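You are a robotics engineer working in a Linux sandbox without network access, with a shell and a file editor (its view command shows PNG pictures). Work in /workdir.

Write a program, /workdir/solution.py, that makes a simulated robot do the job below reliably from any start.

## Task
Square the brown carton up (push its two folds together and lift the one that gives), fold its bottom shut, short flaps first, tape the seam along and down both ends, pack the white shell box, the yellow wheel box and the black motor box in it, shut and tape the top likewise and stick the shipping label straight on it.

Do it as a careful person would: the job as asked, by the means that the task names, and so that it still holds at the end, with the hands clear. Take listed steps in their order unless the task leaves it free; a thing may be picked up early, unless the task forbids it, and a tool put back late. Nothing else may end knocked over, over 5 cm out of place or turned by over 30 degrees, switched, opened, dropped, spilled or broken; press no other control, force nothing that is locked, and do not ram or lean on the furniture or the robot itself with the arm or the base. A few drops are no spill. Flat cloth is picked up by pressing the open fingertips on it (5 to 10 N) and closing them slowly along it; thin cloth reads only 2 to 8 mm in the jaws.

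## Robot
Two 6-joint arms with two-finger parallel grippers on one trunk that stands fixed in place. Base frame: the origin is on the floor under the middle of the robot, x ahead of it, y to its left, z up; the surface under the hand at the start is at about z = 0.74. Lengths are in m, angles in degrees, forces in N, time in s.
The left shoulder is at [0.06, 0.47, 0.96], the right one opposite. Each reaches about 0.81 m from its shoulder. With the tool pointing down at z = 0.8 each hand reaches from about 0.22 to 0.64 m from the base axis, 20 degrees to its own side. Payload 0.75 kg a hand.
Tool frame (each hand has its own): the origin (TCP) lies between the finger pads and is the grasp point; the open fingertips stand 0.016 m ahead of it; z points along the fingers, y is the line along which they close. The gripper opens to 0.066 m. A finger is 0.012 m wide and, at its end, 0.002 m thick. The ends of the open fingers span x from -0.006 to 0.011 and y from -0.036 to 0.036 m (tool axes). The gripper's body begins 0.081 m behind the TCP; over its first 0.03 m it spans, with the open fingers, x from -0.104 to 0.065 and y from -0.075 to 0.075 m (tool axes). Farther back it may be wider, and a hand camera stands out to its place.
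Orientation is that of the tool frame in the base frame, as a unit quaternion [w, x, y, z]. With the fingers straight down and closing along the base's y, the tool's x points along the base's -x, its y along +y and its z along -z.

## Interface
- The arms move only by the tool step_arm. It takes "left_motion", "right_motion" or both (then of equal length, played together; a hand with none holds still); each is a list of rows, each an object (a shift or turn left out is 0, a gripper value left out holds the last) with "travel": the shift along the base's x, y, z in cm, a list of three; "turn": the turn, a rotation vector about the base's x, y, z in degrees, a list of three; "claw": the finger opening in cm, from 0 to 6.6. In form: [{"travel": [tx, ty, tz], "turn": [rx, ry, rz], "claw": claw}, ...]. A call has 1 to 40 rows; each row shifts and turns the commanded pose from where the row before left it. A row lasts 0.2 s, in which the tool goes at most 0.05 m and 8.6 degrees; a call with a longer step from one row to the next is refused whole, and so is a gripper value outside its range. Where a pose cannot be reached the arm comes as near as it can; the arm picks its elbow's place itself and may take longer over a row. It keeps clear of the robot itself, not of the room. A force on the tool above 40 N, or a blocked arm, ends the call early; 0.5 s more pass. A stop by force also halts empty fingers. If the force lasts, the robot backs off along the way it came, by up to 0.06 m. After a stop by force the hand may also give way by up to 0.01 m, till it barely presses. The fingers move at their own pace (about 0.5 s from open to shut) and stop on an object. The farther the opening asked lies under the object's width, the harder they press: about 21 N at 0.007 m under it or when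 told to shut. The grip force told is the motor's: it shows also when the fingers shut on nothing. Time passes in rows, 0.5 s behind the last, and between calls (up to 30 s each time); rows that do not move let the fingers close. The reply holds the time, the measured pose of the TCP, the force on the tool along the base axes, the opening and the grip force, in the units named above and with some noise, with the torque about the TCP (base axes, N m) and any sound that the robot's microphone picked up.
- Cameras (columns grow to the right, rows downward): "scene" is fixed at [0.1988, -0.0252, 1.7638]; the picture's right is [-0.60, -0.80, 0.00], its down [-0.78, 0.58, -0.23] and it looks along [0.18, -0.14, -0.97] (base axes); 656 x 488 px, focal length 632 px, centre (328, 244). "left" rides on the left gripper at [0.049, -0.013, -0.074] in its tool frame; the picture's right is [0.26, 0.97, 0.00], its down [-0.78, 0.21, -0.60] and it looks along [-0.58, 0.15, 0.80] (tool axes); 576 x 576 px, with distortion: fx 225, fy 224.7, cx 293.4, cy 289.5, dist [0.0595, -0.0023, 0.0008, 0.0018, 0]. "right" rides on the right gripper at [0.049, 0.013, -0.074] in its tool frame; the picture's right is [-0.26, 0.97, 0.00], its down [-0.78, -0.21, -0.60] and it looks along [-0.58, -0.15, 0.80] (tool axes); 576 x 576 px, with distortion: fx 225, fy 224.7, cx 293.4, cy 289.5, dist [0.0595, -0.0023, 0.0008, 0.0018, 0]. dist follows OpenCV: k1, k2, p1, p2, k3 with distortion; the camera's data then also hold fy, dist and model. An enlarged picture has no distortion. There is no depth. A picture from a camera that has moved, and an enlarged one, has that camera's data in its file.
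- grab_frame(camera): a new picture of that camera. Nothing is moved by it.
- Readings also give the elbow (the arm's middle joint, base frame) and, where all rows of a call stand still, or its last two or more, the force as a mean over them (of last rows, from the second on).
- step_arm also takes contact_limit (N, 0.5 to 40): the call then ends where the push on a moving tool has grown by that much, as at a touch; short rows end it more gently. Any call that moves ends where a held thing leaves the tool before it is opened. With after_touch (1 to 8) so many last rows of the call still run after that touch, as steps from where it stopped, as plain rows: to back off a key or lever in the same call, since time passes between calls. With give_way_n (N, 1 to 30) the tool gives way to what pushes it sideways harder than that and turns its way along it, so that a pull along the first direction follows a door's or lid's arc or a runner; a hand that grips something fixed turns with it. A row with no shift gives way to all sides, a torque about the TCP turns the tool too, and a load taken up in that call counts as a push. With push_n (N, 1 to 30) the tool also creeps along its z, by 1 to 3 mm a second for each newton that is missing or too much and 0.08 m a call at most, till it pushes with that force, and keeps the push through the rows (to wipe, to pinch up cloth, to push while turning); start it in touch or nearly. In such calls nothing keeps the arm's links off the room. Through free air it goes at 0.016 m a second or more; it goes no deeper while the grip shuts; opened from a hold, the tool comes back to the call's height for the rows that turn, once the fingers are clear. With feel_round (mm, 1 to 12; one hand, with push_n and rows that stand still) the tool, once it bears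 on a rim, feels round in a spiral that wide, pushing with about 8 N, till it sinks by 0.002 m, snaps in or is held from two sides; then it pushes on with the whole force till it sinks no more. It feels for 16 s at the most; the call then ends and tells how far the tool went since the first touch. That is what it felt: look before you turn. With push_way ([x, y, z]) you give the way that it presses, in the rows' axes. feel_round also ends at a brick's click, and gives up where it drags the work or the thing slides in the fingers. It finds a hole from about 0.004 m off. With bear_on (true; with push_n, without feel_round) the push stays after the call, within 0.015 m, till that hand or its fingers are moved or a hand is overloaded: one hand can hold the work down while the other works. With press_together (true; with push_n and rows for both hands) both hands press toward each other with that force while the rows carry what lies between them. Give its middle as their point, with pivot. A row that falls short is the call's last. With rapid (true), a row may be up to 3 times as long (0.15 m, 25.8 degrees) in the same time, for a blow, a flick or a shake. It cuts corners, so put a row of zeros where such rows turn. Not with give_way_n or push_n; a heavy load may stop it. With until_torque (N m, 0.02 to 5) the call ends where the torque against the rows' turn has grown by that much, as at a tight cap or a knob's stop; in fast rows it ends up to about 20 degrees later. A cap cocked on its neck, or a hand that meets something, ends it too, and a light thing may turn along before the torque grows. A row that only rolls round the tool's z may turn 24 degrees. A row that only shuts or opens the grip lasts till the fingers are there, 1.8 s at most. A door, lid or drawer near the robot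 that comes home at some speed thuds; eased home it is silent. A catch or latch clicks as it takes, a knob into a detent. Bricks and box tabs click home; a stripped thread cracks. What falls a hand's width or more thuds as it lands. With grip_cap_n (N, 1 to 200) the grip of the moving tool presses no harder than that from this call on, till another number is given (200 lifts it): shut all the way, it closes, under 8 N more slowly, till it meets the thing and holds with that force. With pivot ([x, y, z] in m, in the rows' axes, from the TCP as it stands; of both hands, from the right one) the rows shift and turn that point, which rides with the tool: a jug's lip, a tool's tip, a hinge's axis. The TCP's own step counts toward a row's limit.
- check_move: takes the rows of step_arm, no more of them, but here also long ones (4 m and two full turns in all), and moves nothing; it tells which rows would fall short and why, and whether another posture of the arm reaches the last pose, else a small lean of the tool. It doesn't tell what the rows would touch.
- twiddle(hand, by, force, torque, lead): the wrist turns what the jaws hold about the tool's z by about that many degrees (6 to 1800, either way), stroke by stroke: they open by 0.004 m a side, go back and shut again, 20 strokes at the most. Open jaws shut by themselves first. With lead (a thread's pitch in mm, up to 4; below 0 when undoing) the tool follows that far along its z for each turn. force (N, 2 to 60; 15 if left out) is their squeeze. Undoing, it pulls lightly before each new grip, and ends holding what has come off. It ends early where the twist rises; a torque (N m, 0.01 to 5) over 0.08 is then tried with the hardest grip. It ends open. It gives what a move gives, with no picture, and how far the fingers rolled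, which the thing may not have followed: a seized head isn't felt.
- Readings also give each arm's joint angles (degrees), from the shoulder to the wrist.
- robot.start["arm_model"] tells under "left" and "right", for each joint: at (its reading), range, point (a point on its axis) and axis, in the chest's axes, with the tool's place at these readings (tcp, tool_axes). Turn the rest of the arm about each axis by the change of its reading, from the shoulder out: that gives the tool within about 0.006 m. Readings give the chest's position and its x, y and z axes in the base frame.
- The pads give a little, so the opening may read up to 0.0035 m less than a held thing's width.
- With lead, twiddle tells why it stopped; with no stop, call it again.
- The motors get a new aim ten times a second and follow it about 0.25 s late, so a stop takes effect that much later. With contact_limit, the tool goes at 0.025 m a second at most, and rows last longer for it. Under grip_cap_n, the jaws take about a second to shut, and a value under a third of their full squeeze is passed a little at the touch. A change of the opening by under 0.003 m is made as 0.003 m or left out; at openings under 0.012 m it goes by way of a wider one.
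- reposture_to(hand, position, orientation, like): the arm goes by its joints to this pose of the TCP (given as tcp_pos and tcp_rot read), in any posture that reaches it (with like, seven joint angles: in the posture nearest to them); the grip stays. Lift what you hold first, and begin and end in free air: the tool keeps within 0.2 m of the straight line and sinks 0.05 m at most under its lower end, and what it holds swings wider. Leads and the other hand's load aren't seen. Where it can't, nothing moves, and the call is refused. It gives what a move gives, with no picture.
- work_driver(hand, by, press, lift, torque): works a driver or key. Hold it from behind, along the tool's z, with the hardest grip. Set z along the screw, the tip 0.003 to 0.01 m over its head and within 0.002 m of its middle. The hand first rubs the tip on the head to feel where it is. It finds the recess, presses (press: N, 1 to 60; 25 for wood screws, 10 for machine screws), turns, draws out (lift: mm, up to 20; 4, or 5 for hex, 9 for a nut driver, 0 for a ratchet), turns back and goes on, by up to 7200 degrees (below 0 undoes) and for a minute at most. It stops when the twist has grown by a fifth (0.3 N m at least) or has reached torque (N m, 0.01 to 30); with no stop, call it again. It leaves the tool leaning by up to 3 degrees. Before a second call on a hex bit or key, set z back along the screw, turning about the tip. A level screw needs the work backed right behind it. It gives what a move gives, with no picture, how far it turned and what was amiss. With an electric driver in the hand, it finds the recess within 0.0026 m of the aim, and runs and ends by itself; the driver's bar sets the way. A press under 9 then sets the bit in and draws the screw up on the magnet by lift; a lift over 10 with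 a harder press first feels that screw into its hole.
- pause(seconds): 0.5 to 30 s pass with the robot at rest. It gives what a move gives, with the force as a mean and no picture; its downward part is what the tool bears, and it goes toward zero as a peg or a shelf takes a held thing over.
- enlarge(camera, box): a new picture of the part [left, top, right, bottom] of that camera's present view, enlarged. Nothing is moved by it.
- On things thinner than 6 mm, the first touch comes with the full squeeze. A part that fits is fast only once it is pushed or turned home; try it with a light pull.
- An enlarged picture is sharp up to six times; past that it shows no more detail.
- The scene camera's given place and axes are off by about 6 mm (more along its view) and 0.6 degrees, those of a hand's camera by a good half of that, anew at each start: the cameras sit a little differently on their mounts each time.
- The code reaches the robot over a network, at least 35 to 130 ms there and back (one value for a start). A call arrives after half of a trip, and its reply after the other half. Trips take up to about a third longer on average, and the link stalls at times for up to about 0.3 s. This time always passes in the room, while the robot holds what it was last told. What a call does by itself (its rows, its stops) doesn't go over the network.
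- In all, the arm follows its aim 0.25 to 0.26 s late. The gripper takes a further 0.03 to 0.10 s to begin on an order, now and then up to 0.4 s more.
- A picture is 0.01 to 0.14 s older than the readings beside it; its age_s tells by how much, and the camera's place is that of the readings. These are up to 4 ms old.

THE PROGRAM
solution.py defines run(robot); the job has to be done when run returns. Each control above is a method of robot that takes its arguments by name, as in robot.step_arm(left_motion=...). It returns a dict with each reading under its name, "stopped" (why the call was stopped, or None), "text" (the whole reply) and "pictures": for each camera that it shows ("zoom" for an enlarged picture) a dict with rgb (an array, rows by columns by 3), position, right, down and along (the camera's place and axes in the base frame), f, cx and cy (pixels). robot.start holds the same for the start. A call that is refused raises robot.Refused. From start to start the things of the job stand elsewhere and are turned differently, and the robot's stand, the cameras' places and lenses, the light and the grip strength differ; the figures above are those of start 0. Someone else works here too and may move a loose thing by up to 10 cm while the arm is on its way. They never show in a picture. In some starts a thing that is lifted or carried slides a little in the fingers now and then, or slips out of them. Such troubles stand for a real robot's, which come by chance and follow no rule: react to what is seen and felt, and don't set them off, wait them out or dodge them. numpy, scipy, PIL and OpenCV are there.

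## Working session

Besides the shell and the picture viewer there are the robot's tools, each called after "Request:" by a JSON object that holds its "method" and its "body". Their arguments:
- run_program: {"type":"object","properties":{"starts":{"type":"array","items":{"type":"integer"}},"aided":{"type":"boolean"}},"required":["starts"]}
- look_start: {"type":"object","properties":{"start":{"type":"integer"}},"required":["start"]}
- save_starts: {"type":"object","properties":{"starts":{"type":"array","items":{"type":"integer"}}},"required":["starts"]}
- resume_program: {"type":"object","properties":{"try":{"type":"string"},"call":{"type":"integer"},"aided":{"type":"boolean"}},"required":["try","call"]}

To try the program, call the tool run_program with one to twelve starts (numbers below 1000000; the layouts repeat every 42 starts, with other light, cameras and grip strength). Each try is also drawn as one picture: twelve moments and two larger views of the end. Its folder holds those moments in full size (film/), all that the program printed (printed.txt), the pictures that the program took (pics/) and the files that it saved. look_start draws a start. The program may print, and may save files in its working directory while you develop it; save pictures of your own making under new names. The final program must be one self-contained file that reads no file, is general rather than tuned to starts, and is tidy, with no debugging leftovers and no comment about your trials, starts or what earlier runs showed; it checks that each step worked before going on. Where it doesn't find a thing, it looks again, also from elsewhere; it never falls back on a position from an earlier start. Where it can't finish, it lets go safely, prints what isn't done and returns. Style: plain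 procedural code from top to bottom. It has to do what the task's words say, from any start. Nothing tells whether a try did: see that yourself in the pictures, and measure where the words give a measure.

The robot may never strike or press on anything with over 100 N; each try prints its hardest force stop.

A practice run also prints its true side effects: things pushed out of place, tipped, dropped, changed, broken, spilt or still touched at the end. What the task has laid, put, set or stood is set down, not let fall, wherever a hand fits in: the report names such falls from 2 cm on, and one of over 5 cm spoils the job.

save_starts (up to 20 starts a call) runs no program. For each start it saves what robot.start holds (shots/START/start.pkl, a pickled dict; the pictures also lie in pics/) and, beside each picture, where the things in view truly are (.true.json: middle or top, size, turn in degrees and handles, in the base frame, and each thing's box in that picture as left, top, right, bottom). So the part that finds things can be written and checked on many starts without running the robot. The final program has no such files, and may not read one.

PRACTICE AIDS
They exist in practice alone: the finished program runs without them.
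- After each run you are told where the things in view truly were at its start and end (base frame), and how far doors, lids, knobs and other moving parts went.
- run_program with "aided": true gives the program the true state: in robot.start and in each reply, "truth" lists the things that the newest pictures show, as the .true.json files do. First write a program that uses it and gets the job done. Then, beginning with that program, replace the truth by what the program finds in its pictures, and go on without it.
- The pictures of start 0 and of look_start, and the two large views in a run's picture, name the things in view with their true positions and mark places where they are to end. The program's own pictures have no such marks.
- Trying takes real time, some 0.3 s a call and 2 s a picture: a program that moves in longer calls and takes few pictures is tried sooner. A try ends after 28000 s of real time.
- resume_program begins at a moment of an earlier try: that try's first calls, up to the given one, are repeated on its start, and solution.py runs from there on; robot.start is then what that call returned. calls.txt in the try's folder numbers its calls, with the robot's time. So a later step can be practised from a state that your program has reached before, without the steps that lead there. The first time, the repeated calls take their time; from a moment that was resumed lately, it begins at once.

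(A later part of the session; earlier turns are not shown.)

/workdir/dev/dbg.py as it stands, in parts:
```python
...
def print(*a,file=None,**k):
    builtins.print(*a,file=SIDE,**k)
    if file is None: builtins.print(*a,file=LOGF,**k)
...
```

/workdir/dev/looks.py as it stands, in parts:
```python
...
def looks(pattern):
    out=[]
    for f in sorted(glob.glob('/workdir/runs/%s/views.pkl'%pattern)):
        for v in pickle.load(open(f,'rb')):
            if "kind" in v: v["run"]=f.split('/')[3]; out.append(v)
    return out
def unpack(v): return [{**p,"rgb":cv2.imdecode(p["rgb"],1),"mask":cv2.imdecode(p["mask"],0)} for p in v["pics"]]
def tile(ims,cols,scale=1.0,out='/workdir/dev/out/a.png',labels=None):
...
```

```bash
cd /workdir; cat dev/boxes.py dev/flat.py dev/close.py
```

```text
BOX_SIZES = {"white": np.array([0.16, 0.05, 0.068]), "yellow": np.array([0.112, 0.032, 0.03]),
             "black": np.array([0.058, 0.042, 0.036])}
PARKING = {"white": (-0.083, 0.0), "yellow": (0.006, 0.045), "black": (0.006, -0.065)}  # on the platform, where both arms reach
GENTLE = 7  # the white box is crushed by a full grip


def holds(box):
    """Ways to take a box by its sides, the plainest first: what each costs, and the tool's place and axes in the box's axes."""
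    length, _, height = box["size"]
    depth, off_centre = (0.022, 0.015) if height > 0.05 else (0.016, length / 2 - 0.018)
    found = []
    for tilt, lean, along, roll in itertools.product((0, 8, -8, 16, -16, 24, -24, 35, -35, 46, -46), (0, 10, -10, 18, -18),
                                                     (0, off_centre, -off_centre), (0, 180)):
        R = rot([1, 0, 0], lean) @ slant(0, tilt, roll)
        found.append((abs(tilt) / 100 + abs(lean) / 30 + 0.3 * (along != 0), [along, 0, height / 2 - depth] - R @ TIP, R))
    return sorted(found, key=lambda hold: hold[0])


def held_at(box, hold):
    return box["centre"] + box["axes"] @ hold[1], box["axes"] @ hold[2]


def jaws_for(box, spare):
    return min(box["size"][1] + spare, 0.066)


def plan_move(name, goals, hands=HANDS, obstacles=()):
    """The hand and hold that suit best for taking a box to one of these goals."""
    box, around = S["things"][name], others(name)
    best, most = None, -9.0

    def worth(hand, where, hold, spare, things, gap):
        p, R = held_at(where, hold)
        easy = min(ease(hand, p, R), ease(hand, p + 0.07 * UP, R))
        return easy if easy < 0 else min(easy, room((p, R, jaws_for(box, spare)), things) / gap)

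    for hold, hand in itertools.product(holds(box), hands):
        if most >= 1 - hold[0]:
            break
        first = worth(hand, box, hold, 0.024, around, 0.01)
        for goal in goals if first > max(0, most + hold[0]) else []:
            both_ends = min(first, worth(hand, goal, hold, 0.012, around + list(obstacles), 0.006))
            if both_ends > max(0, most + hold[0]):
                best, most = (hand, hold, goal), both_ends - hold[0]
    return best


def take_box(name, goals, **options):
    """Grips and lifts a box; tells the hand, the hold and the goal, or None."""
    for _ in range(4):
        plan = plan_move(name, goals, **options)
        if plan is None:
            return None
        hand, hold, goal = plan
        box = S["things"][name]
        p, R = held_at(box, hold)
        rest(*[other for other in HANDS if other != hand])
        travel({hand: (p + 0.07 * UP, R, jaws_for(box, 0.024))})
        seen = find_box(name, hand)
        if seen is None:
            return None
        if np.linalg.norm(seen["centre"] - box["centre"]) > 0.015 or seen["axes"][:, 0] @ box["axes"][:, 0] < cos(9):
            continue
        p, R = held_at(seen, hold)
        follow({hand: [(p + 0.045 * UP, R), (p, R)]}, speed=0.1)
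        if abs(miss(hand)[2]) < 0.007:
            settle(hand)
            if abs(grip(hand, 0.0, grip_cap_n=GENTLE) - box["size"][1]) < 0.005:
                shift(hand, 0.03 * UP, speed=0.08)
                return plan
        grip(hand, 0.066)
        shift(hand, 0.08 * UP)
    return None


def put_box(name, hand, hold, goal, height):
    """Carries the box in the hand to its goal and sets it down; tells whether it was still there."""
    p, R = held_at(goal, hold)
    width = goal["size"][1]
    travel({hand: (p + 0.06 * UP, R)}, height)
    there = opening(hand) > width - 0.008
    if there:
        go(hand, p - 0.002 * UP, speed=0.07)
        S["things"][name] = goal
    grip(hand, jaws_for(goal, 0.014), grip_cap_n=200)
    shift(hand, 0.06 * UP, speed=0.1)
    return there


TIP = np.array([0.0, 0.0, 0.016])
NOTCH = 0.02  # the opening in which the right fold is caught
SPOT, SEAM = np.array([0.368, -0.145, TABLE]), -45  # the place and bearing at which both hands get at the carton best


def tip_of(hand, aside=0.0):
    p, R = pose(hand)
    return p + R @ (TIP + [0, aside, 0])


def pushing(hand, tip, R, push, aside=0.0):
    """The pose to aim at, so that a fingertip stands at a point and exerts a force there."""
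    point = TIP + [0, aside, 0]
    return exerting(hand, tip - R @ point, R, (np.asarray(push, float), point))


def drag(*points):
    """Slides the flat carton by a fingertip pressed on it."""
    R = slant(45, 12)
    points = [level(point, TABLE + 0.012) for point in points]
    travel({"right": (points[0] + 0.02 * UP - R @ TIP, R, 0.0)}, 0.88)
    way = [pushing("right", two, R, 2.8 * unit(two - one) - 7 * UP) for one, two in zip(points, points[1:])]
    follow({"right": [pushing("right", points[0], R, -7 * UP)] + way}, speed=0.06)
    go("right", *pushing("right", points[-1] + 0.03 * UP, R, 0 * UP))


def drag_flat(middle, along, goal, yaw):
    """Pulls the flat carton by its middle, and then swings its right end round."""
    turn = yaw - bearing(along)
    pivot = goal - 0.1 * heading(yaw)
    if np.linalg.norm(level(pivot + 0.1 * along - middle, 0)) > 0.006:
        drag(middle - 0.02 * along, pivot + 0.08 * along)
    if abs(turn) > 2:
        drag(*[pivot + 0.24 * rot(UP, turn * share) @ along for share in (0, 0.33, 0.67, 1)])


def left_fold(middle, along, shear):
    """Where the left hand stops the carton, a little toward the robot from the middle of the fold."""
    return level(middle - (0.111 + 0.075 * cos(shear)) * along - 0.03 * across(along), TABLE + 0.002)


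def camera_sides(fold, along):
    sides = (across(along), -across(along))
    return {"left": max(sides, key=lambda side: ease("left", fold, leaning(-along, 38, side))),
            "right": max(sides[::-1], key=lambda side: ease("right", fold + 0.219 * along, leaning(along, 38, side)))}


def suits_squaring(middle, yaw):
    """How well the hands get at a flat carton that lies there, and how free it is to rise: 1 at best."""
    along = heading(yaw)
    fold = left_fold(middle, along, 0)
    camera, things = camera_sides(fold, along), others()
    worths = [1.0]
    for hand, out, tip, tilt in (("left", -along, fold, 45), ("left", -along, fold - 0.015 * along, 38),
                                 ("left", -along, fold - 0.06 * along + 0.06 * UP, 38), ("right", along, fold + 0.387 * along, 38)):
        R = leaning(out, tilt, camera[hand])
        worths += [ease(hand, tip - R @ TIP, R) / 0.6, room((tip - R @ TIP, R, 0.02), things, False) / 0.02]
    ends = np.linspace(-0.097, 0.157, 12)[:, None, None] * across(along)
    sweep = np.linspace(0, 1, 12)[:, None] * np.array([0.372 * along, 0.153 * UP, 0.108 * (UP - along)])[:, None]
    points = (fold + ends + sweep.reshape(-1, 3)).reshape(-1, 3)
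    return min(*worths, *((distance_to(thing, points).min() + 0.004) / 0.02 for thing in [PLATFORM, *things]))


def place_for_squaring():
    def liking(place):
        (x, y, _), yaw = place
        return -2 * abs(x - 0.375) - abs(y + 0.16) / 2 - abs(yaw + 92) / 100

    places = [(np.array([x, y, TABLE]), yaw) for x in (0.32, 0.335, 0.35, 0.375) for y in np.arange(-0.24, -0.03, 0.015)
              for yaw in (-86, -91, -96)]
    best, most = None, -9.0
    for place in sorted(places, key=liking, reverse=True):
        worth = suits_squaring(*place) + liking(place) if 1 + liking(place) > most else most
        if worth > most:
            best, most = place, worth
    return best


def square_up(middle, along, angle):
    """Pushes the two folds together and lifts the right one over, so far that the carton springs back square."""
    fold = left_fold(middle, along, angle)
    hinge, radius = fold + 0.219 * along, 0.149
    camera = camera_sides(fold, along)
    outer = np.sign(leaning(along, 38, camera["right"])[:, 1] @ along) * NOTCH / 2

    def stop(out, push, tilt=38, up=0.0):
        return pushing("left", fold - out * along + up * UP, leaning(-along, tilt, camera["left"]), push)

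    def catch(tip, push, tilt=38):
        return pushing("right", tip, leaning(along, tilt, camera["right"]), push, outer)

    def arc(angle, inward, downward, tilt=38, out=0.0):
        return catch(hinge + (radius + out) * (cos(angle) * along + sin(angle) * UP), -inward * along - downward * UP, tilt)

    def squeeze(stages):
        return follow({"left": [stop(0.003, inward * along - 6 * UP, np.interp(angle, [30, 75], [38, 45]))
                                for angle, inward, *_ in stages], "right": [arc(*stage) for stage in stages]}, speed=0.08)

    beside = hinge + 0.168 * along
    travel({"left": (*stop(0.015, 0 * UP, up=0.02), 0.0), "right": (*catch(beside + 0.02 * UP, 0 * UP), NOTCH)})
    follow({"left": [stop(0.015, -7 * UP)], "right": [catch(beside, -7 * UP)]}, speed=0.06)
    fold[2], hinge[2] = tip_of("left")[2], tip_of("right", outer)[2] + 0.001
    untrim(*HANDS)
    follow({"left": [stop(0.005, -4 * UP)], "right": [arc(angle, 0, 0, out=0.016)]})
    settle("right", tolerance=0.0007, tries=3)
    stages = [(2, 3, 0), (3, 8, 0), (5, 14, 0), (8, 20, 0), (13, 20, 1), (20, 14, 2), (30, 9, 3), (45, 6, 4), (60, 5, 5)]
    if squeeze([(angle, 3, 0)] + [stage for stage in stages if stage[0] > angle] + [(max(angle, 78), 5, 8)]):
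        return
    for _ in range(3):
        sunk = radius - math.hypot(*(tip_of("right", outer) - hinge) @ np.array([along, UP]).T)
        radius -= sunk
        if sunk < 0.004:
            break
        squeeze([(max(angle, 78), 5, 8)])
    if squeeze([(91, 4, 16, 34)]):
        return
    follow({"left": [stop(0.03, 0 * UP, up=0.01), stop(0.06, 0 * UP, up=0.06), stop(0.16, 0 * UP, up=0.13)]})
    follow({"right": [arc(100, 3, 16, 30), arc(112, 2, 13, 26), arc(124, 1, 10, 22), arc(136, 0, 8, 18)]}, speed=0.08)
    pause(15)
    follow({"right": [arc(angle, 0, 0, 20) for angle in (125, 110, 95, 85)] + [arc(85, 0, 0, 20, 0.04)]}, speed=0.1)


def pitched(pitch, forward):
    """The fingers point forward and down, one above the other."""
    return tool_axes(forward * cos(pitch) - UP * sin(pitch), forward * sin(pitch) + UP * cos(pitch))


def stand_up(edge, back, tall):
    """Takes the lying carton by the edge of its upper flap and stands it with that end up; tells whether it held on."""
    askew = rot([0, 1, 0], np.clip(bearing(back) - 15, 0, 30))

    def tipped(pitch, forward=back):
        return pitched(pitch, forward) @ rot(UP, 180) @ askew

    ahead = unit(level(tipped(22)[:, 2], 0))
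    travel({"right": (edge - 0.04 * ahead + 0.03 * UP, tipped(30), 0.06)})
    reach("right", edge - 0.03 * ahead + 0.004 * UP, tipped(22))
    pinch = edge + 0.016 * back - 0.002 * UP
    go("right", pinch, speed=0.08)
    if grip("right", 0.0) < 0.0012:
        grip("right", 0.05)
        shift("right", 0.03 * UP - 0.05 * ahead)
        return False
    inward = -across(heading(SEAM))
    end, over = level(SPOT + WIDTH * inward, TABLE + tall - 0.016), np.array([0.4, SPOT[1], TABLE + tall + 0.07])
    untrim("right")
    way = [(pinch + (over - pinch) * [share ** 2, share ** 2, share], tipped(22 + 64 * share)) for share in (0.25, 0.5, 0.75, 1)]
    follow({"right": way + [(level(end, over[2]), tipped(88, inward)), (end + 0.02 * UP, tipped(91, inward))]}, speed=0.12)
    settle("right")
    go("right", end - 0.003 * UP, speed=0.05)
    held = opening("right") > 0.0012
    grip("right", 0.03)
    shift("right", 0.06 * UP)
    return held


LENGTH, WIDTH = 0.1118, 0.0768  # from the carton's middle to its end walls and to its side walls


def fingertip(tip, R, side, width):
    """The tool pose that puts the tip of the finger on the given side at a point."""
    outward = R[:, 1] * np.sign(R[:, 1] @ side)
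    return np.asarray(tip) - 0.016 * R[:, 2] - (width / 2 + 0.001) * outward, R, width


def leaning(out, tilt, camera):
    """Fingers one behind the other along out, the hand leaning outward, its camera on the given side."""
    z = -out * math.sin(math.radians(tilt)) - UP * math.cos(math.radians(tilt))
    R = tool_axes(z, out)
    return R if R[:, 0] @ camera > 0 else tool_axes(z, -out)


def flap_way(hinge, out, R, width, angles, radius=0.058, lead=0.006):
    """Poses in which the outer finger's pad folds a flap in by these angles."""
    way = []
    for angle in angles:
        s, c = math.sin(math.radians(angle)), math.cos(math.radians(angle))
        depth = lead * np.clip(angle / 25, 0, 1) - 0.002
        way.append(fingertip(hinge + radius * (UP * c - out * s) - depth * (UP * s + out * c), R, out, width))
    return way


def lifted(place, by):
    return (place[0] + by, *place[1:])


def crease_short_flaps(rim, seam):
    """Folds both short flaps in at once, so that their pushes cancel; they spring back halfway."""
    out = {"left": -seam, "right": seam}
    R = {hand: leaning(out[hand], tilt, -across(out[hand])) for hand, tilt in (("left", 36), ("right", 20))}

    def way(hand, *angles):
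        return flap_way(rim + LENGTH * out[hand] + 0.01 * across(out[hand]) - 0.004 * UP, out[hand], R[hand], 0.04, angles)

    travel({hand: lifted(way(hand, -14)[0], 0.035 * UP) for hand in HANDS}, rim[2] + 0.13)
    follow({hand: way(hand, -14, 0, 15, 30, 45, 60, 75, 90, 100) for hand in HANDS}, speed=0.08)
    settle(*HANDS)
    untrim(*HANDS)
    follow({hand: [lifted(place, 0.004 * UP) for place in way(hand, 80, 60, 45)]
            + [lifted(way(hand, 45)[0], 0.05 * UP + 0.02 * out[hand])] for hand in HANDS})


def straddling(hand, rim, seam, angle, gap, aside, roll, width=0.066):
    """One fingertip on this hand's short flap, at that flap's angle; the other outside a long flap."""
    inward = seam if hand == "left" else -seam
    reach, height = 0.038 * sin(angle) - gap * cos(angle), 0.038 * cos(angle) + gap * sin(angle)
    tip = rim + (reach - LENGTH) * inward + aside * across(inward) + height * UP
    return fingertip(tip, slant(bearing(inward), 50, roll), -UP, width)


def catch_short_flaps(rim, seam):
    """Holds the short flaps down and rolls the hands, so that their other fingers bring the long flaps in over them."""
    def ways(*stages):
        return {hand: [straddling(hand, rim, seam, *stage) for stage in stages] for hand in HANDS}

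    swing({hand: lifted(way[0], 0.03 * UP) for hand, way in ways((50, 0.06, 0.037, 15)).items()})
    follow(ways((50, 0.03, 0.037, 15), (50, 0.008, 0.025, 15), (65, 0, 0.024, 18)), speed=0.1)
    lead(ways((80, 0, 0.024, 22), (90, 0, 0.024, 30), (90, 0, 0.024, 38)), speed=0.08)
    rolls = ((48, 0.066), (58, 0.066), (68, 0.066), (77, 0.064), (85, 0.058), (86, 0.054))
    return lead(ways(*[(90, 0, 0.024, *roll) for roll in rolls]), speed=0.05, spin=25)


def draw_out(hand, rim, seam):
    inward = seam if hand == "left" else -seam
    place = straddling(hand, rim, seam, 90, 0.007, 0.022, 68)
    untrim(hand)
    if hand == "right":
        S["trim"]["left"] = S["trim"]["left"] * [0.2, 0.2, 1] - 0.004 * UP
        follow({"right": [place], "left": [S["aim"]["left"]]})
    away = fingertip(rim - 0.128 * inward + 0.022 * across(inward) + 0.1 * UP, slant(bearing(inward), 25, 68), -UP, 0.066)
    follow({hand: [place, lifted(place, 0.03 * UP - 0.055 * inward), away]}, speed=0.1)


def fold_long_flap(hand, rim, seam):
    """Folds the long flap on this hand's side down, and goes on pressing it."""
    out = across(seam) if hand == "left" else -across(seam)
    R, shifted, width, sink = {"left": (slant(bearing(seam) - 50, 42), -0.03, 0.066, 0.04),
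                               "right": (slant(bearing(seam) + 130, 38), 0.0, 0.004, 0.015)}[hand]

    def at(angle, gap=0.0):
        tip = (rim + shifted * seam + WIDTH * out + 0.002 * UP + 0.056 * (UP * cos(angle) - out * sin(angle))
               + (gap + 0.002) * (out * cos(angle) + UP * sin(angle)))
        return fingertip(tip, R, out, width)

    swing({hand: lifted(at(20, 0.025), 0.05 * UP)})
    follow({hand: [at(20, 0.02), at(20, 0.005)]})
    stopped = lead({hand: [at(angle) for angle in (30, 45, 60, 75, 90)]}, speed=0.06, gain=0.6)
    S["trim"][hand] = -sink * UP
    return stopped or follow({hand: [at(90)]})
```

```bash
cd /workdir; cat dev/tape.py dev/flip.py dev/pack.py dev/label.py; cat dev/pt.py dev/looks.py; cat /tmp/t10.py
```

```text
ROLLER = np.array([0.2354, -0.033, 0.0])  # from the handle's middle, in the gun's axes: along, left and up as it lies
GUN_WEIGHT = 4.5 * UP, np.array([0.115, 0.015, 0.0])


def gun_hold(handle, along):
    """Where the right hand grips the lying gun, turned a little where its wrist would be at its end."""
    p = level(handle + 0.048 * along, TABLE + 0.023)
    toward = max(bearing(along), bearing(p - SHOULDER["right"]) + 11.5)
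    return p, slant(toward + 180, 0)


def gun_arc(p, R, angles):
    """Poses in which the handle is raised while the head stays on the table."""
    return [(p + 0.195 * (sin(angle) * UP + (1 - cos(angle)) * R[:, 0]), R) for angle in angles]


def gun_turning(p, R):
    return level(p + 0.06 * R[:, 0], 1.08)


def take_gun(handle, along):
    """Lifts the gun with a light grip, so that it swings down in the jaws till its butt bears on the hand."""
    p, R = gun_hold(handle, along)
    reach("right", p + 0.05 * UP, R)
    go("right", p, speed=0.08)
    if abs(grip("right", 0.0, grip_cap_n=12) - 0.0235) > 0.005:
        grip("right", 0.05, grip_cap_n=200)
        shift("right", 0.1 * UP)
        return False
    way = gun_arc(p, R, (15, 30, 42, 50, 60))
    follow({"right": way + [lifted(way[-1], 0.04 * UP)]}, speed=0.08)
    if grip("right", 0.0, grip_cap_n=200) < 0.018:
        return False
    go("right", gun_turning(p, R))
    swing({"right": (gun_turning(p, R), rot(UP, 180) @ R)})
    return True


def return_gun(handle, along):
    p, R = gun_hold(handle, along)
    way = gun_arc(p + 0.002 * UP, R, (60, 50, 42, 30, 15, 0))
    untrim("right")
    swing({"right": (gun_turning(p, R), rot(UP, 180) @ R)})
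    swing({"right": (gun_turning(p, R), R)})
    follow({"right": [lifted(way[0], 0.04 * UP), way[0], way[1]]}, speed=0.1)
    grip("right", 0.0, grip_cap_n=12)
    follow({"right": way[2:]}, speed=0.06)
    grip("right", 0.045, grip_cap_n=200)
    shift("right", 0.1 * UP)


def roller_place(rim, seam):
    """Where the gun's roller is: along the seam, beside it and above it."""
    p, R = pose("right")
    handle, axes = S["gun"]
    return (p + R @ (handle + axes @ ROLLER) - rim) @ np.column_stack([seam, across(seam), UP])


def rolling(rim, seam, x, height, pitch, push=(0, 0), aside=0.0):
    """The pose to aim at, so that the roller stands at a place and pushes along the seam and upward."""
    handle, axes = S["gun"]
    side, roller = across(seam), handle + axes @ ROLLER
    head = -sin(pitch) * seam - cos(pitch) * UP
    R = np.column_stack([head, np.cross(head, side), -side]) @ axes.T
    return exerting("right", rim + x * seam + aside * side + height * UP - R @ roller, R,
                    (GUN_WEIGHT[0], handle + axes @ GUN_WEIGHT[1]), (push[0] * seam + push[1] * UP, roller))


def lay_tape(rim, seam):
    """Rolls a strip up the far wall, along the seam and down the near wall, while the left hand holds the flaps."""
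    side = across(seam)

    def roll(*stages):
        stopped = follow({"right": [rolling(rim, seam, *stage) for stage in stages]}, speed=0.06)
        gl("%.0f,%.0f" % (1000 * stages[-1][0], 1000 * stages[-1][1]))
        return stopped

    def flattest(x, height, *pitches):
        return next((pitch for pitch in pitches if ease("right", *rolling(rim, seam, x, height, pitch)) > 0.5), pitches[-1])

    def steer():
        see_gun()
        S["trim"]["right"] = S["trim"]["right"] - 0.7 * side * roller_place(rim, seam)[1]

    swing({"right": rolling(rim, seam, 0.17, 0.0, 20, aside=-0.05)})
    see_gun()
    untrim("right")
    far, near = flattest(0.14, -0.02, 42, 38, 34, 30), flattest(-0.135, -0.02, -62, -58, -54, -50)
    go("right", *rolling(rim, seam, 0.142, -0.05, far))
    steer()
    roll((0.128, -0.05, far), (0.125, -0.05, far, (-3, 0)), (0.125, -0.05, far, (-6, 0)))
    roll((0.125, -0.006, far, (-6, 0)))
    wall = roller_place(rim, seam)[0]
    for height in (0.008, 0.015, 0.022, 0.029):
        roll((0.123, height, far, (-6, 0)))
        if roller_place(rim, seam)[0] < wall - 0.008:
            break
    roll((0.108, 0.02, far - 5, (-3, 0)))
    roll((0.098, 0.02, 25, (-2, -1)))
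    roll((0.092, 0.017, 10, (-1, -3)))
    roll((0.088, 0.014, 0, (0, -7)))
    roll((0.084, 0.014, -10, (0, -12)))
    for x in (0.065, 0.045):
        steer()
        roll((x, 0.014, -10, (0, -12)))
    untrim("left")
    follow({"left": [lifted(S["aim"]["left"], 0.025 * UP), lifted(S["aim"]["left"], 0.04 * UP + 0.07 * side + 0.02 * seam)]})
    for x, pitch in ((0.01, -12), (-0.03, -12), (-0.07, -12), (-0.097, -25)):
        steer()
        roll((x, 0.014, pitch, (0, -12)))
    R = slant(bearing(seam) - 50, 58)
    tip = rim + 0.015 * seam + 0.054 * side + 0.002 * UP
    follow({"left": [(*pushing("left", tip + 0.03 * UP + 0.04 * side, R, 0 * UP), 0.004),
                     pushing("left", tip + 0.02 * UP, R, 0 * UP), pushing("left", tip, R, 0 * UP), pushing("left", tip, R, -13 * UP)]})
    steer()
    roll((-0.106, 0.014, -32, (0, -8)), (-0.114, 0.013, -35, (0, -7)))
    for x, height in ((-0.121, 0.008), (-0.125, 0.001), (-0.127, -0.006), (-0.129, -0.012)):
        steer()
        if roller_place(rim, seam)[2] < -0.003:
            break
        roll((x, height, -40, (0, -4)))
    for stage in ((-0.127, -0.011, near), (-0.125, -0.011, near, (2, 0))):
        roll(stage)
        for _ in range(2):
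            _, aside, height = roller_place(rim, seam)
            if abs(height + 0.011) > 0.003:
                S["trim"]["right"] = S["trim"]["right"] - 0.8 * UP * (height + 0.011) - 0.7 * side * aside
                roll(stage)
    roll((-0.125, -0.012, near, (4, 0)), (-0.125, -0.014, near, (6, 0)))
    for height in (-0.03, -0.052):
        S["trim"]["right"] = S["trim"]["right"] - 0.7 * side * (roller_place(rim, seam)[1] - 0.003)
        roll((-0.125, height, near, (6, 0)))
    mark("down")
    see_gun()
    untrim("right")
    roll((-0.14, -0.055, near + 7), (-0.16, -0.05, -30), (-0.18, -0.03, -20))
    roll((-0.18, 0.07, -20))
    roll((-0.1, 0.1, 0, (0, 0), -0.12))
    untrim("left")
    follow({"left": [pushing("left", tip + 0.06 * UP + 0.03 * side, R, 0 * UP)]})


def clasping(axle, seam, gap=0.0, squeeze=0.0):
    """Both hands with the flats of their shut fingertips on the carton's end walls."""
    return {hand: pushing(hand, axle + (0.115 + gap) * out, leaning(out, 43, across(seam)), -squeeze * out + 0.5 * UP)
            for hand, out in zip(HANDS, (-seam, seam))}


def both(*stages):
    return {hand: [stage[hand] for stage in stages] for hand in HANDS}


def clasp(axle, seam):
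    travel({hand: (*place, 0.0) for hand, place in clasping(axle + 0.02 * UP, seam, 0.03).items()}, 1.02)
    swing(clasping(axle, seam, 0.012))
    follow(both(clasping(axle, seam, 0, 3), clasping(axle, seam, 0, 10)), speed=0.04)


def unclasp(axle, seam):
    follow(both(clasping(axle, seam), clasping(axle, seam, 0.02), clasping(axle + 0.1 * UP, seam, 0.03)))


def lay_over(middle, seam, goal):
    """Lifts the near side of the carton, so that it tips away from the robot, and lays it on its side."""
    axle, turned = level(middle - 0.04 * across(seam), TABLE + 0.125), heading(SEAM)
    clasp(axle, seam)
    stages = [clasping(axle + 0.012 * across(seam) + 0.03 * UP, seam, 0, 10)]
    stages += [clasping(level(goal - back * across(turned), TABLE + height), turned, 0, 10)
               for back, height in ((0.04, 0.197), (0.035, 0.165), (0.02, 0.145), (0, 0.114))]
    follow(both(*stages), speed=0.03, spin=10)
    unclasp(level(goal, TABLE + 0.119), turned)


FLOOR = TABLE + 0.008  # of the upright carton
BERTHS = {"black": (0.057, 0.03, 14), "yellow": (-0.043, 0.033, 14), "white": (0.0, -0.023, -8)}  # along, aside, lean


def astride(rim, seam, finger, *stages):
    """Both hands astride the long flaps, with the tip of the outer (1) or inner (-1) finger so far out and up from the crease."""
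    ways = {}
    for hand, out, R in (("left", across(seam), slant(bearing(seam), 32)), ("right", -across(seam), slant(bearing(-seam), 30, 180))):
        ways[hand] = [fingertip(rim - 0.025 * seam + (WIDTH + aside) * out + up * UP, R, finger * out, width) for aside, up, width in stages]
    return ways


def spread_flaps(rim, seam):
    """Bends both long flaps outward at once, to make room for the hand."""
    def arc(*angles):
        return astride(rim, seam, -1, *[(0.06 * sin(angle), 0.06 * cos(angle), 0.044) for angle in angles])

    travel({hand: lifted(way[0], 0.035 * UP) for hand, way in arc(-12).items()}, rim[2] + 0.13)
    follow(arc(-12, 0, 20, 40, 60, 80, 100), speed=0.08)
    follow({hand: way + [lifted(way[-1], 0.06 * UP)] for hand, way in arc(70, 45, 30).items()})


def raise_flaps(rim, seam):
    """Brings the long flaps upright again."""
    def ways(*stages):
        return astride(rim, seam, 1, *stages)

    travel({hand: way[0] for hand, way in ways((0.076, 0.09, 0.066)).items()}, rim[2] + 0.13)
    follow(ways((0.076, 0.033, 0.066), (0.05, 0.043, 0.06), (0.028, 0.054, 0.048), (0.005, 0.06, 0.036)), speed=0.08)
    lead(ways(*[(-0.014, 0.06, 0.03)] * 3), speed=0.08)
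    untrim(*HANDS)
    follow(ways((0.014, 0.062, 0.03), (0.014, 0.12, 0.03)))


def boards(rim, seam, spread):
    """The walls and top flaps of the open carton, thickened outward."""
    parts = []
    for out, half, length, angle in ((seam, LENGTH, 0.15, -3), (-seam, LENGTH, 0.15, -3),
                                     (across(seam), WIDTH, 0.22, spread), (-across(seam), WIDTH, 0.22, spread)):
        wall = np.column_stack([across(out), -out, UP])
        flap = rot(across(out), angle) @ wall
        parts += [solid(rim + half * out + axes @ [0, -0.03, up], axes, (length, 0.0635, height))
                  for axes, up, height in ((wall, -0.05, 0.1), (flap, 0.038, 0.076))]
    return parts


def berths(name, rim, seam):
    """How a box is to land in the carton, either way round; it leans a little, which keeps the hand off the side wall."""
    along, aside, lean = BERTHS[name]
    size = BOX_SIZES[name]
    centre = level(rim + along * seam + aside * across(seam), FLOOR + (size[2] * cos(lean) + size[1] * abs(sin(lean))) / 2)
    return [solid(centre, rot(seam, lean) @ rot(UP, bearing(seam) + turn), size) for turn in (0, 180)]


LABEL = np.array([0.09, 0.06, 0.0])
PINCH = 0.011  # how much of the label's length the fingers take


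def take_label(label):
    """Pinches the end of the label that stands out of the feeder, and peels it off."""
    ahead = label["axes"][:, 0]
    R = pitched(25, ahead)
    p = label["centre"] - (LABEL[0] / 2 - PINCH) * ahead - R @ TIP
    reach("left", p - 0.025 * ahead, R)
    go("left", p, speed=0.05)
    settle("left")
    grip("left", 0.0)
    follow({"left": [(p - back * ahead + up * UP, R) for back, up in ((0.003, 0.012), (0.012, 0.03), (0.025, 0.05), (0.04, 0.07))]},
           speed=0.03)


def lay_label(middle, seam, askew):
    """Lowers the hanging label onto the carton, far end first, and lets go once the other hand holds it down."""
    def at(x, z, pitch):
        R = pitched(pitch, rot(UP, -askew) @ seam)
        return middle + x * seam + z * UP - R @ TIP, R

    travel({"left": at(-0.022, 0.07, 25)}, middle[2] + 0.09)
    lead({"left": [at(-0.022, 0.045, 25), at(-0.028, 0.03, 27), at(-0.033, 0.015, 32), at(-0.035, 0.005, 36)]}, speed=0.03)
    travel({"right": (*dabbing(middle, seam, 0.02, 0, 0.03), 0.0)}, middle[2] + 0.1)
    follow({"right": [dabbing(middle, seam, 0.02, 0, 0.003), dabbing(middle, seam, 0.02, 0)]}, speed=0.04)
    grip("left", 0.008)
    follow({"left": [at(-0.052, 0.011, 36), at(-0.08, 0.06, 30)]}, speed=0.04)


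def dabbing(middle, seam, x, aside, up=0.0):
    """The right hand with its fingertips over the label, or pressing on it."""
    R = slant(bearing(-seam) - 25, 25)
    return pushing("right", middle + x * seam + aside * across(seam) + (up + 0.002) * UP, R, (0 if up else -5) * UP)


def press_label(middle, seam):
    """Presses the label down all over; a stroke would drag the light carton along."""
    spots = [(x, aside) for aside in (0, 0.019, -0.019) for x in np.linspace(0.038, -0.038, 7)]
    travel({"right": (*dabbing(middle, seam, *spots[0], 0.03), 0.0)}, middle[2] + 0.1)
    follow({"right": [dabbing(middle, seam, *spot, up) for spot in spots for up in (0.012, 0.004, 0, 0, 0, 0.012, 0.012)]})
import sys,time,pickle; sys.path.insert(0,'/workdir/dev')
exec("".join(open('/workdir/dev/%s.py'%p).read() for p in "core kin plan close cal look boxes flat fit shapes".split()))
from looks import *
np.set_printoptions(precision=3,suppress=True,linewidth=200)
def draw(pic,shape,x,up=2,colour=(0,255,0)):
    im=cv2.resize(pic["rgb"],None,fx=up,fy=up,interpolation=cv2.INTER_CUBIC)
    px=traced(shape,np.array(x,float),np.ones(len(x))*1e-3,pic)[0]+0.5
    for u,v in px: cv2.circle(im,(int(round((u*up-0.5)*16)),int(round((v*up-0.5)*16))),12,colour,-1,cv2.LINE_AA,4)
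    return im
def numbers(c): return np.r_[c["middle"]-c["axes"][2,1]*0.075*sin(c["shear"])*UP,bearing(c["axes"][:,0]),c["shear"],np.nan_to_num(c["flaps"])]
import pickle,glob,cv2,numpy as np
def looks(pattern):
    out=[]
    for f in sorted(glob.glob('/workdir/runs/%s/views.pkl'%pattern)):
        for v in pickle.load(open(f,'rb')):
            if "kind" in v: v["run"]=f.split('/')[3]; out.append(v)
    return out
def unpack(v): return [{**p,"rgb":cv2.imdecode(p["rgb"],1),"mask":cv2.imdecode(p["mask"],0)} for p in v["pics"]]
def tile(ims,cols,scale=1.0,out='/workdir/dev/out/a.png',labels=None):
    h=max(i.shape[0] for i in ims); w=max(i.shape[1] for i in ims); rows=-(-len(ims)//cols)
    S=np.zeros((rows*h,cols*w,3),np.uint8)
    for k,i in enumerate(ims):
        i=np.ascontiguousarray(i[...,::-1])
        if labels: cv2.putText(i,labels[k],(3,16),0,0.6,(0,0,0),3); cv2.putText(i,labels[k],(3,16),0,0.6,(0,255,255),1)
        S[k//cols*h:k//cols*h+i.shape[0],k%cols*w:k%cols*w+i.shape[1]]=i
    cv2.imwrite(out,cv2.resize(S,None,fx=scale,fy=scale,interpolation=cv2.INTER_AREA))
exec(open('/workdir/dev/pt.py').read())
AREAS={"feeder":((0.48,0.17,0.815),(0.2,0.25),range(-45,46,4)),"white":((0.41,0.13,0.774),(0.25,0.3),range(-90,90,4)),"yellow":((0.41,0.13,0.755),(0.25,0.3),range(-90,90,5)),
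"black":((0.41,0.13,0.758),(0.25,0.3),range(-90,90,6)),"flat":((0.39,-0.2,0.7435),(0.18,0.2),range(-126,-44,2)),"gun":((0.36,-0.52,0.769),(0.16,0.22),range(-30,46,4))}
L=[v for v in looks('*') if v['kind']=='survey' and len(v['pics'])>5][1:]
for v in L[int(sys.argv[1])::2]:
    P=unpack(v); pics=P[:18]+P[20:]; T=v['true']; out=[]; t0=time.time()
    for name,(c,span,yaws) in AREAS.items():
        shape=shape_of(name); res=[]
        for g in candidates(shape,np.array(c),span,yaws,pics):
            best=sorted(pics,key=lambda p:-len(traced(shape,g,[],p)[0]))[:5]
            res.append(fit(shape,g,[.004,.004,.002,2],best))
        t={"feeder":lambda:T["label"]["centre"],"flat":lambda:T["carton"]["middle"],"gun":lambda:T["gun"]["centre"]+T["gun"]["axes"]@[-0.094,-0.018,0]}.get(name,lambda:T[name]["centre"])()
        out.append(name[:2]+" "+" ".join("%s%.2f"%("*" if np.linalg.norm((x[:3]-t)[:2])<0.02 else "",q) for x,q in res))
    print(v['run'][9:],"|".join(out),"%.0fs"%(time.time()-t0))
```

```bash
cd /workdir; ls runs | tail -12; ls runs/100_start16 runs/100_start16/film; cat runs/100_start16/log.txt | cut -c1-200 | tail -30; cat dev/rd.py; cat dev/sheet.py
```

```text
098_start28
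098_start32
098_start5
099_start28
100_start0
100_start10
100_start16
100_start19
100_start29
100_start32
100_start33
100_start5
runs/100_start16:
aims.pkl
calls.txt
film
film.png
log.txt
pics
printed.txt
side.txt
solution.py
texts.txt
views.pkl

runs/100_start16/film:
00_0s.png
01_8s.png
02_34s.png
03_51s.png
04_73s.png
05_93s.png
06_119s.png
07_150s.png
08_183s.png
09_219s.png
10_277s.png
11_304s.png
cached cal 0.3539_0.0005_0.9637
survey ['white', 'yellow', 'black', 'feeder', 'label', 'handle', 'roll']
## MARK bearings call 15 t=12.7
   box white is off by [-0.008  0.013  0.   ]
   box yellow is off by [ 0.012 -0.059  0.   ]
   box yellow is off by [-0.01   0.012 -0.   ]
## MARK clear call 80 t=124.6
   goal [ 0.32 -0.24  0.74] -91 0.9087149790424159
   lying 0.371 -0.318 0.746 brg -65.3 th 2.0 tilt 0.1 [nan  0.  0.  0.]
   lying 0.355 -0.259 0.746 brg -101.5 th 2.0 tilt 0.1 [nan  0.  0.  0.]
   lying 0.300 -0.235 0.746 brg -84.2 th 2.0 tilt 0.1 [nan  0.  0.  0.]
   lying 0.333 -0.240 0.746 brg -95.5 th 2.0 tilt 0.1 [nan  0.  0.  0.]
   lying 0.312 -0.236 0.746 brg -88.0 th 2.0 tilt 0.1 [nan  0.  0.  0.]
## MARK placed call 146 t=239.9
   lying 0.316 -0.255 0.905 brg -52.9 th 99.7 tilt 47.1 [ 0. nan -1.  1.]
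## MARK square call 164 t=285.5
TROUBLE in stand the carton slipped
## END call 176
import sys,json,glob,numpy as np
d=glob.glob('/workdir/runs/%s'%sys.argv[1])[0]; a,b=int(sys.argv[2]),int(sys.argv[3]); hs=sys.argv[4] if len(sys.argv)>4 else "lr"
for blk in open(d+'/texts.txt').read().split('--- ')[1:]:
    L=blk.splitlines(); n,name=L[0].split(); r={}
    if not a<=int(n)<=b or name in("grab_frame","enlarge"): continue
    for l in L[1:]:
        if ': ' in l:
            k,v=l.split(': ',1)
            try: r[k]=json.loads(v)
            except Exception: pass
    print(n,"t=%.1f"%r['t']," | ".join("%s %s F%s o%.3f q%s"%(h[0],np.round(np.array(r[h+'_tcp_pos'])*1000).astype(int),np.round(r[h+'_ft_force']).astype(int),r[h+'_opening'],np.round(r[h+'_joint angles'][4:]).astype(int)) for h in("left","right") if h[0] in hs))
import sys, cv2, numpy as np
def sheet(paths, out, cols=3, scale=1.0, labels=None):
    ims=[cv2.imread(p) if isinstance(p,str) else p for p in paths]
    ims=[cv2.resize(i,None,fx=scale,fy=scale,interpolation=cv2.INTER_AREA if scale<1 else cv2.INTER_CUBIC) for i in ims]
    h=max(i.shape[0] for i in ims); w=max(i.shape[1] for i in ims)
    rows=(len(ims)+cols-1)//cols
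    S=np.zeros((rows*h,cols*w,3),np.uint8)
    for k,i in enumerate(ims):
        r,c=divmod(k,cols)
        S[r*h:r*h+i.shape[0],c*w:c*w+i.shape[1]]=i
        lab=labels[k] if labels else (paths[k][-28:] if isinstance(paths[k],str) else str(k))
        cv2.putText(S,lab,(c*w+4,r*h+16),0,0.5,(0,0,0),3);cv2.putText(S,lab,(c*w+4,r*h+16),0,0.5,(0,255,255),1)
    cv2.imwrite(out,S)
if __name__=='__main__':
    sheet(sys.argv[4:],sys.argv[1],int(sys.argv[2]),float(sys.argv[3]))
```

```bash
cd /workdir; cat > /tmp/q1.py <<'E'
exec(open('/workdir/dev/pt.py').read())
seen=set()
for v in looks('*'):
    if v['kind']=='carton':
        c=v['true']
        if v['posture']=='standing' or c['shear']>60: print(v['run'],v['step'],v['call'],v['posture'][:5],len(v['pics']),"z %.3f th %.0f"%(c['middle'][2],c['shear']),np.round(c['flaps']),np.round(c['far']),"tilt %.0f"%c['tilt'])
E
python3 /tmp/q1.py | head -70
```

```text
098_start28 square 110 lying 2 z 0.819 th 92 [ 0. -0.  0.  0.] [ 0. -0.  0.  0.] tilt 0
098_start28 stand 130 stand 2 z 0.866 th 78 [-0.  0.  0. -7.] [-0.  0.  0.] tilt 0
098_start28 shut 142 stand 2 z 0.866 th 88 [56. 55. -0. -7.] [-0.  0.  1.] tilt 0
098_start28 shut 162 stand 2 z 0.866 th 91 [86. 90. 55. 21.] [0. 1. 1.] tilt 0
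098_start28 shut 181 stand 2 z 0.866 th 91 [90. 90. 30. 90.] [-0.  4. -1.] tilt 0
098_start28 shut 197 stand 2 z 0.866 th 91 [90. 90. 89. 90.] [0. 0. 2.] tilt 0
098_start28 tape 281 stand 2 z 0.866 th 90 [90. 90. 90. 90.] [0. 1. 2.] tilt 0
098_start28 turn 293 lying 2 z 0.831 th 90 [ 1. -1.  1.  1.] [90. 90. 90.] tilt 44
100_start0 square 128 lying 2 z 0.819 th 90 [ 0. -0.  0.  0.] [ 0. -0.  0.] tilt 0
100_start0 stand 148 stand 2 z 0.866 th 89 [-0.  0.  1. -3.] [ 0.  1. -1.] tilt 0
100_start0 shut 158 stand 2 z 0.866 th 90 [59. 57.  1. -3.] [-0.  0.  1.] tilt 0
100_start0 shut 178 stand 2 z 0.866 th 91 [80. 95. 22. 10.] [0. 4. 0.] tilt 0
100_start0 shut 194 stand 2 z 0.866 th 90 [78. 81. 16. 11.] [-0.  0. -1.] tilt 0
100_start16 square 164 lying 2 z 0.905 th 100 [ 0. nan -1.  1.] [ 0. -0.  0.  0.] tilt 47
100_start19 square 138 lying 2 z 0.819 th 90 [ 0. -0.  0.  0.] [ 0. -0.  0.] tilt 0
100_start19 stand 157 stand 2 z 0.866 th 89 [-0.  0.  1. -6.] [-0.  0.  2.] tilt 0
100_start19 shut 168 stand 2 z 0.866 th 89 [57. 55.  1. -6.] [-0.  0.  1.] tilt 0
100_start33 square 201 lying 2 z 0.892 th 88 [-18.   0.   0.   1.] [ 0. -0.  0.] tilt 31
100_start5 square 95 lying 2 z 0.819 th 91 [ 0. -0.  0.  1.] [ 0. -0.  0.] tilt 0
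100_start5 stand 110 stand 2 z 0.866 th 77 [-0.  0.  1. -8.] [-0.  0.  1.] tilt 0
100_start5 shut 121 stand 2 z 0.866 th 89 [58. 55.  1. -8.] [-0.  0.  2.] tilt 0
100_start5 shut 139 stand 2 z 0.866 th 90 [82. 96. 22. 16.] [ 0.  6. -0.] tilt 0
100_start5 shut 154 stand 2 z 0.867 th 90 [82. 83. 22. 16.] [-0.  0. -1.] tilt 0
100_start5 shut 170 stand 2 z 0.866 th 91 [90. 90. 90. 16.] [0. 0. 1.] tilt 0
100_start5 tape 259 stand 2 z 0.866 th 88 [88. 86. 51. 12.] [-0.  8. -1.] tilt 0
100_start5 turn 272 lying 2 z 0.866 th 92 [-0.  1. -1.  7.] [88. 86. 13. 50.] tilt 90
```

```bash
cd /workdir; python3 dev/sheet.py dev/out/a.png 2 0.8 runs/100_start16/film/09_219s.png runs/100_start16/film/10_277s.png runs/100_start16/film/11_304s.png runs/100_start33/film/10*.png; python3 dev/rd.py 100_start16 146 164; ls runs/100_start33/film
```

```text
147 t=245.5 l [279 -25 786] F[-3  5  3] o0.000 q[69 19  2] | r [ 298 -441  788] F[0 1 2] o0.020 q[ 54  49 -72]
148 t=246.4 l [278 -23 780] F[ 1 -1  2] o0.000 q[74 18 -3] | r [ 299 -439  786] F[-4  2  4] o0.020 q[ 54  48 -72]
149 t=247.6 l [276 -20 759] F[-4 11 22] o0.000 q[ 82  17 -12] | r [ 298 -440  764] F[-4  1  3] o0.020 q[ 57  45 -77]
150 t=248.5 l [278 -31 759] F[-2  7  6] o0.000 q[74 18 -3] | r [ 298 -438  771] F[ 4 -2 -6] o0.020 q[ 57  46 -75]
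151 t=249.3 l [278 -31 759] F[-1  7  7] o0.000 q[74 18 -4] | r [ 298 -436  771] F[-1 -1 -2] o0.020 q[ 57  46 -75]
152 t=250.0 l [278 -32 759] F[-3  7  6] o0.000 q[74 18 -4] | r [ 299 -437  771] F[-4  2  2] o0.020 q[ 56  46 -75]
153 t=250.8 l [278 -32 759] F[-2  7  7] o0.000 q[74 18 -4] | r [ 300 -438  771] F[-3  1  2] o0.020 q[ 56  46 -75]
154 t=255.3 l [280 -34 760] F[0 6 6] o0.000 q[108  21 -38] | r [ 291 -300  917] F[ 0 -6  8] o0.019 q[ 54  53 -29]
155 t=256.3 l [280 -34 760] F[0 2 6] o0.000 q[108  21 -38] | r [ 285 -267  920] F[-3 -4 18] o0.018 q[ 49  48 -15]
156 t=258.3 l [268 121 886] F[ 4 -4 -2] o0.000 q[61 28  0] | r [ 285 -266  920] F[-3 -4 18] o0.018 q[ 49  48 -15]
157 t=261.1 l [267 123 886] F[ 3 -4 -3] o0.000 q[61 28  1] | r [ 278 -159  872] F[ -6 -11  17] o0.020 q[24 40 27]
158 t=276.7 l [266 124 887] F[ 1 -2 -1] o0.000 q[61 28  1] | r [ 279 -156  872] F[-2 -4 14] o0.019 q[24 39 28]
159 t=279.3 l [266 124 888] F[ 2 -2 -2] o0.000 q[61 28  1] | r [ 280 -277  955] F[-1  1 -5] o0.020 q[25 58 12]
160 t=284.0 l [261 -84 990] F[ 1 -1  3] o0.066 q[ 1 57  1] | r [ 269 -338 1010] F[9 6 6] o0.066 q[ 22  66 -60]
161 t=284.7 l [262 -85 982] F[ 0 -1  4] o0.066 q[ 1 56  1] | r [ 269 -340 1007] F[10  5  8] o0.066 q[ 23  66 -61]
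162 t=285.5 l [262 -85 982] F[ 1 -1  3] o0.066 q[ 1 56  1] | r [ 269 -341 1004] F[10  4  9] o0.066 q[ 23  65 -61]
00_0s.png
01_20s.png
02_59s.png
03_78s.png
04_101s.png
05_134s.png
06_162s.png
07_199s.png
08_228s.png
09_270s.png
10_349s.png
11_373s.png
```

View /workdir/dev/out/a.png

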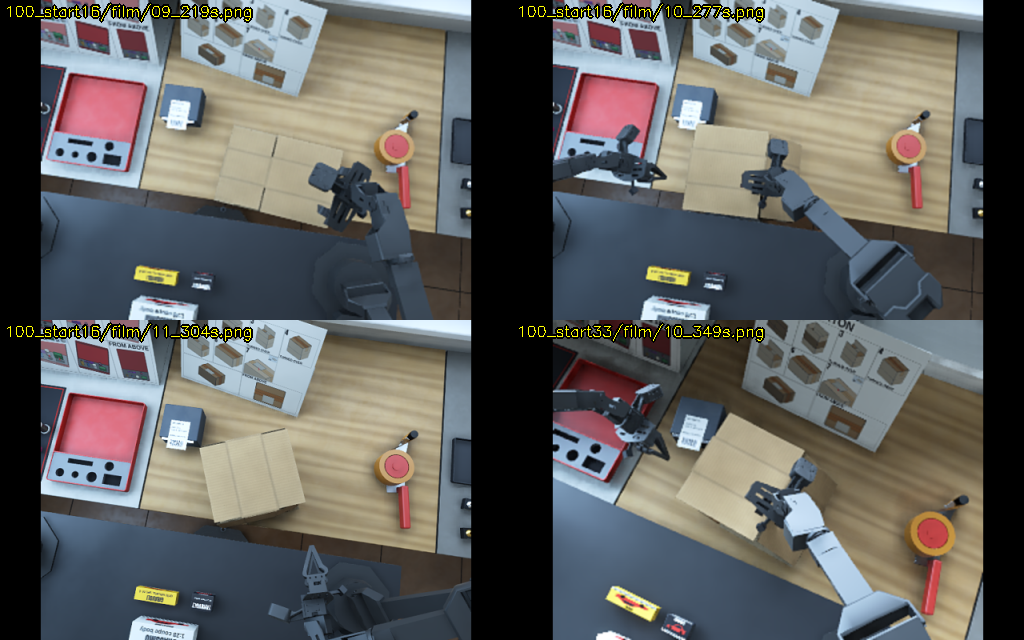

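```bash
cd /workdir; cat > /tmp/q2.py <<'E'
exec(open('/workdir/dev/pt.py').read())
ims=[];lab=[]
for r in ('100_start16','100_start33'):
    v=[v for v in looks(r) if v['kind']=='carton'][-1]
    for p in unpack(v): ims.append(p['rgb']); lab.append(r)
tile(ims,2,0.85,labels=lab)
E
python3 /tmp/q2.py; tail -8 runs/100_start33/log.txt; python3 dev/rd.py 100_start33 186 201 r
```

```text
   goal [ 0.32  -0.225  0.74 ] -91 0.21887123507670306
   lying 0.392 -0.279 0.746 brg -82.3 th 2.0 tilt 0.1 [nan  0.  0.  0.]
   lying 0.335 -0.228 0.746 brg -95.9 th 2.0 tilt 0.1 [nan  0.  0.  0.]
## MARK placed call 183 t=311.7
   lying 0.326 -0.241 0.892 brg -55.9 th 87.6 tilt 31.4 [-18.   0.   0.   1.]
## MARK square call 201 t=356.9
TROUBLE in stand the carton slipped
## END call 210
186 t=318.8 r [ 273 -418  785] F[ 4 -2 -6] o0.020 q[ 57  46 -71]
187 t=320.0 r [ 272 -419  766] F[-6 -3 16] o0.019 q[ 60  44 -77]
188 t=320.9 r [ 271 -415  771] F[ 3 -1 -6] o0.020 q[ 60  45 -76]
189 t=321.7 r [ 275 -417  772] F[-1 -1 -5] o0.020 q[ 59  45 -75]
190 t=322.5 r [ 273 -415  773] F[ 4 -3 -5] o0.020 q[ 60  45 -75]
191 t=323.3 r [ 272 -415  772] F[-3  2  4] o0.020 q[ 60  45 -75]
192 t=327.8 r [ 284 -292  905] F[ 0 -5  5] o0.020 q[ 50  49 -20]
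193 t=328.8 r [ 286 -262  905] F[-3 -5 15] o0.019 q[44 45 -6]
194 t=330.7 r [ 286 -262  904] F[-3 -5 16] o0.019 q[43 45 -6]
195 t=333.4 r [ 304 -159  861] F[-3 -9 10] o0.020 q[14 42 38]
196 t=348.9 r [ 305 -158  861] F[-3 -4 10] o0.020 q[14 42 38]
197 t=351.5 r [ 291 -280  945] F[ 0  0 -5] o0.020 q[17 57 22]
198 t=356.2 r [ 284 -349  993] F[5 2 2] o0.066 q[ 15  68 -60]
199 t=356.9 r [ 284 -349  992] F[5 2 1] o0.066 q[ 15  68 -60]
```

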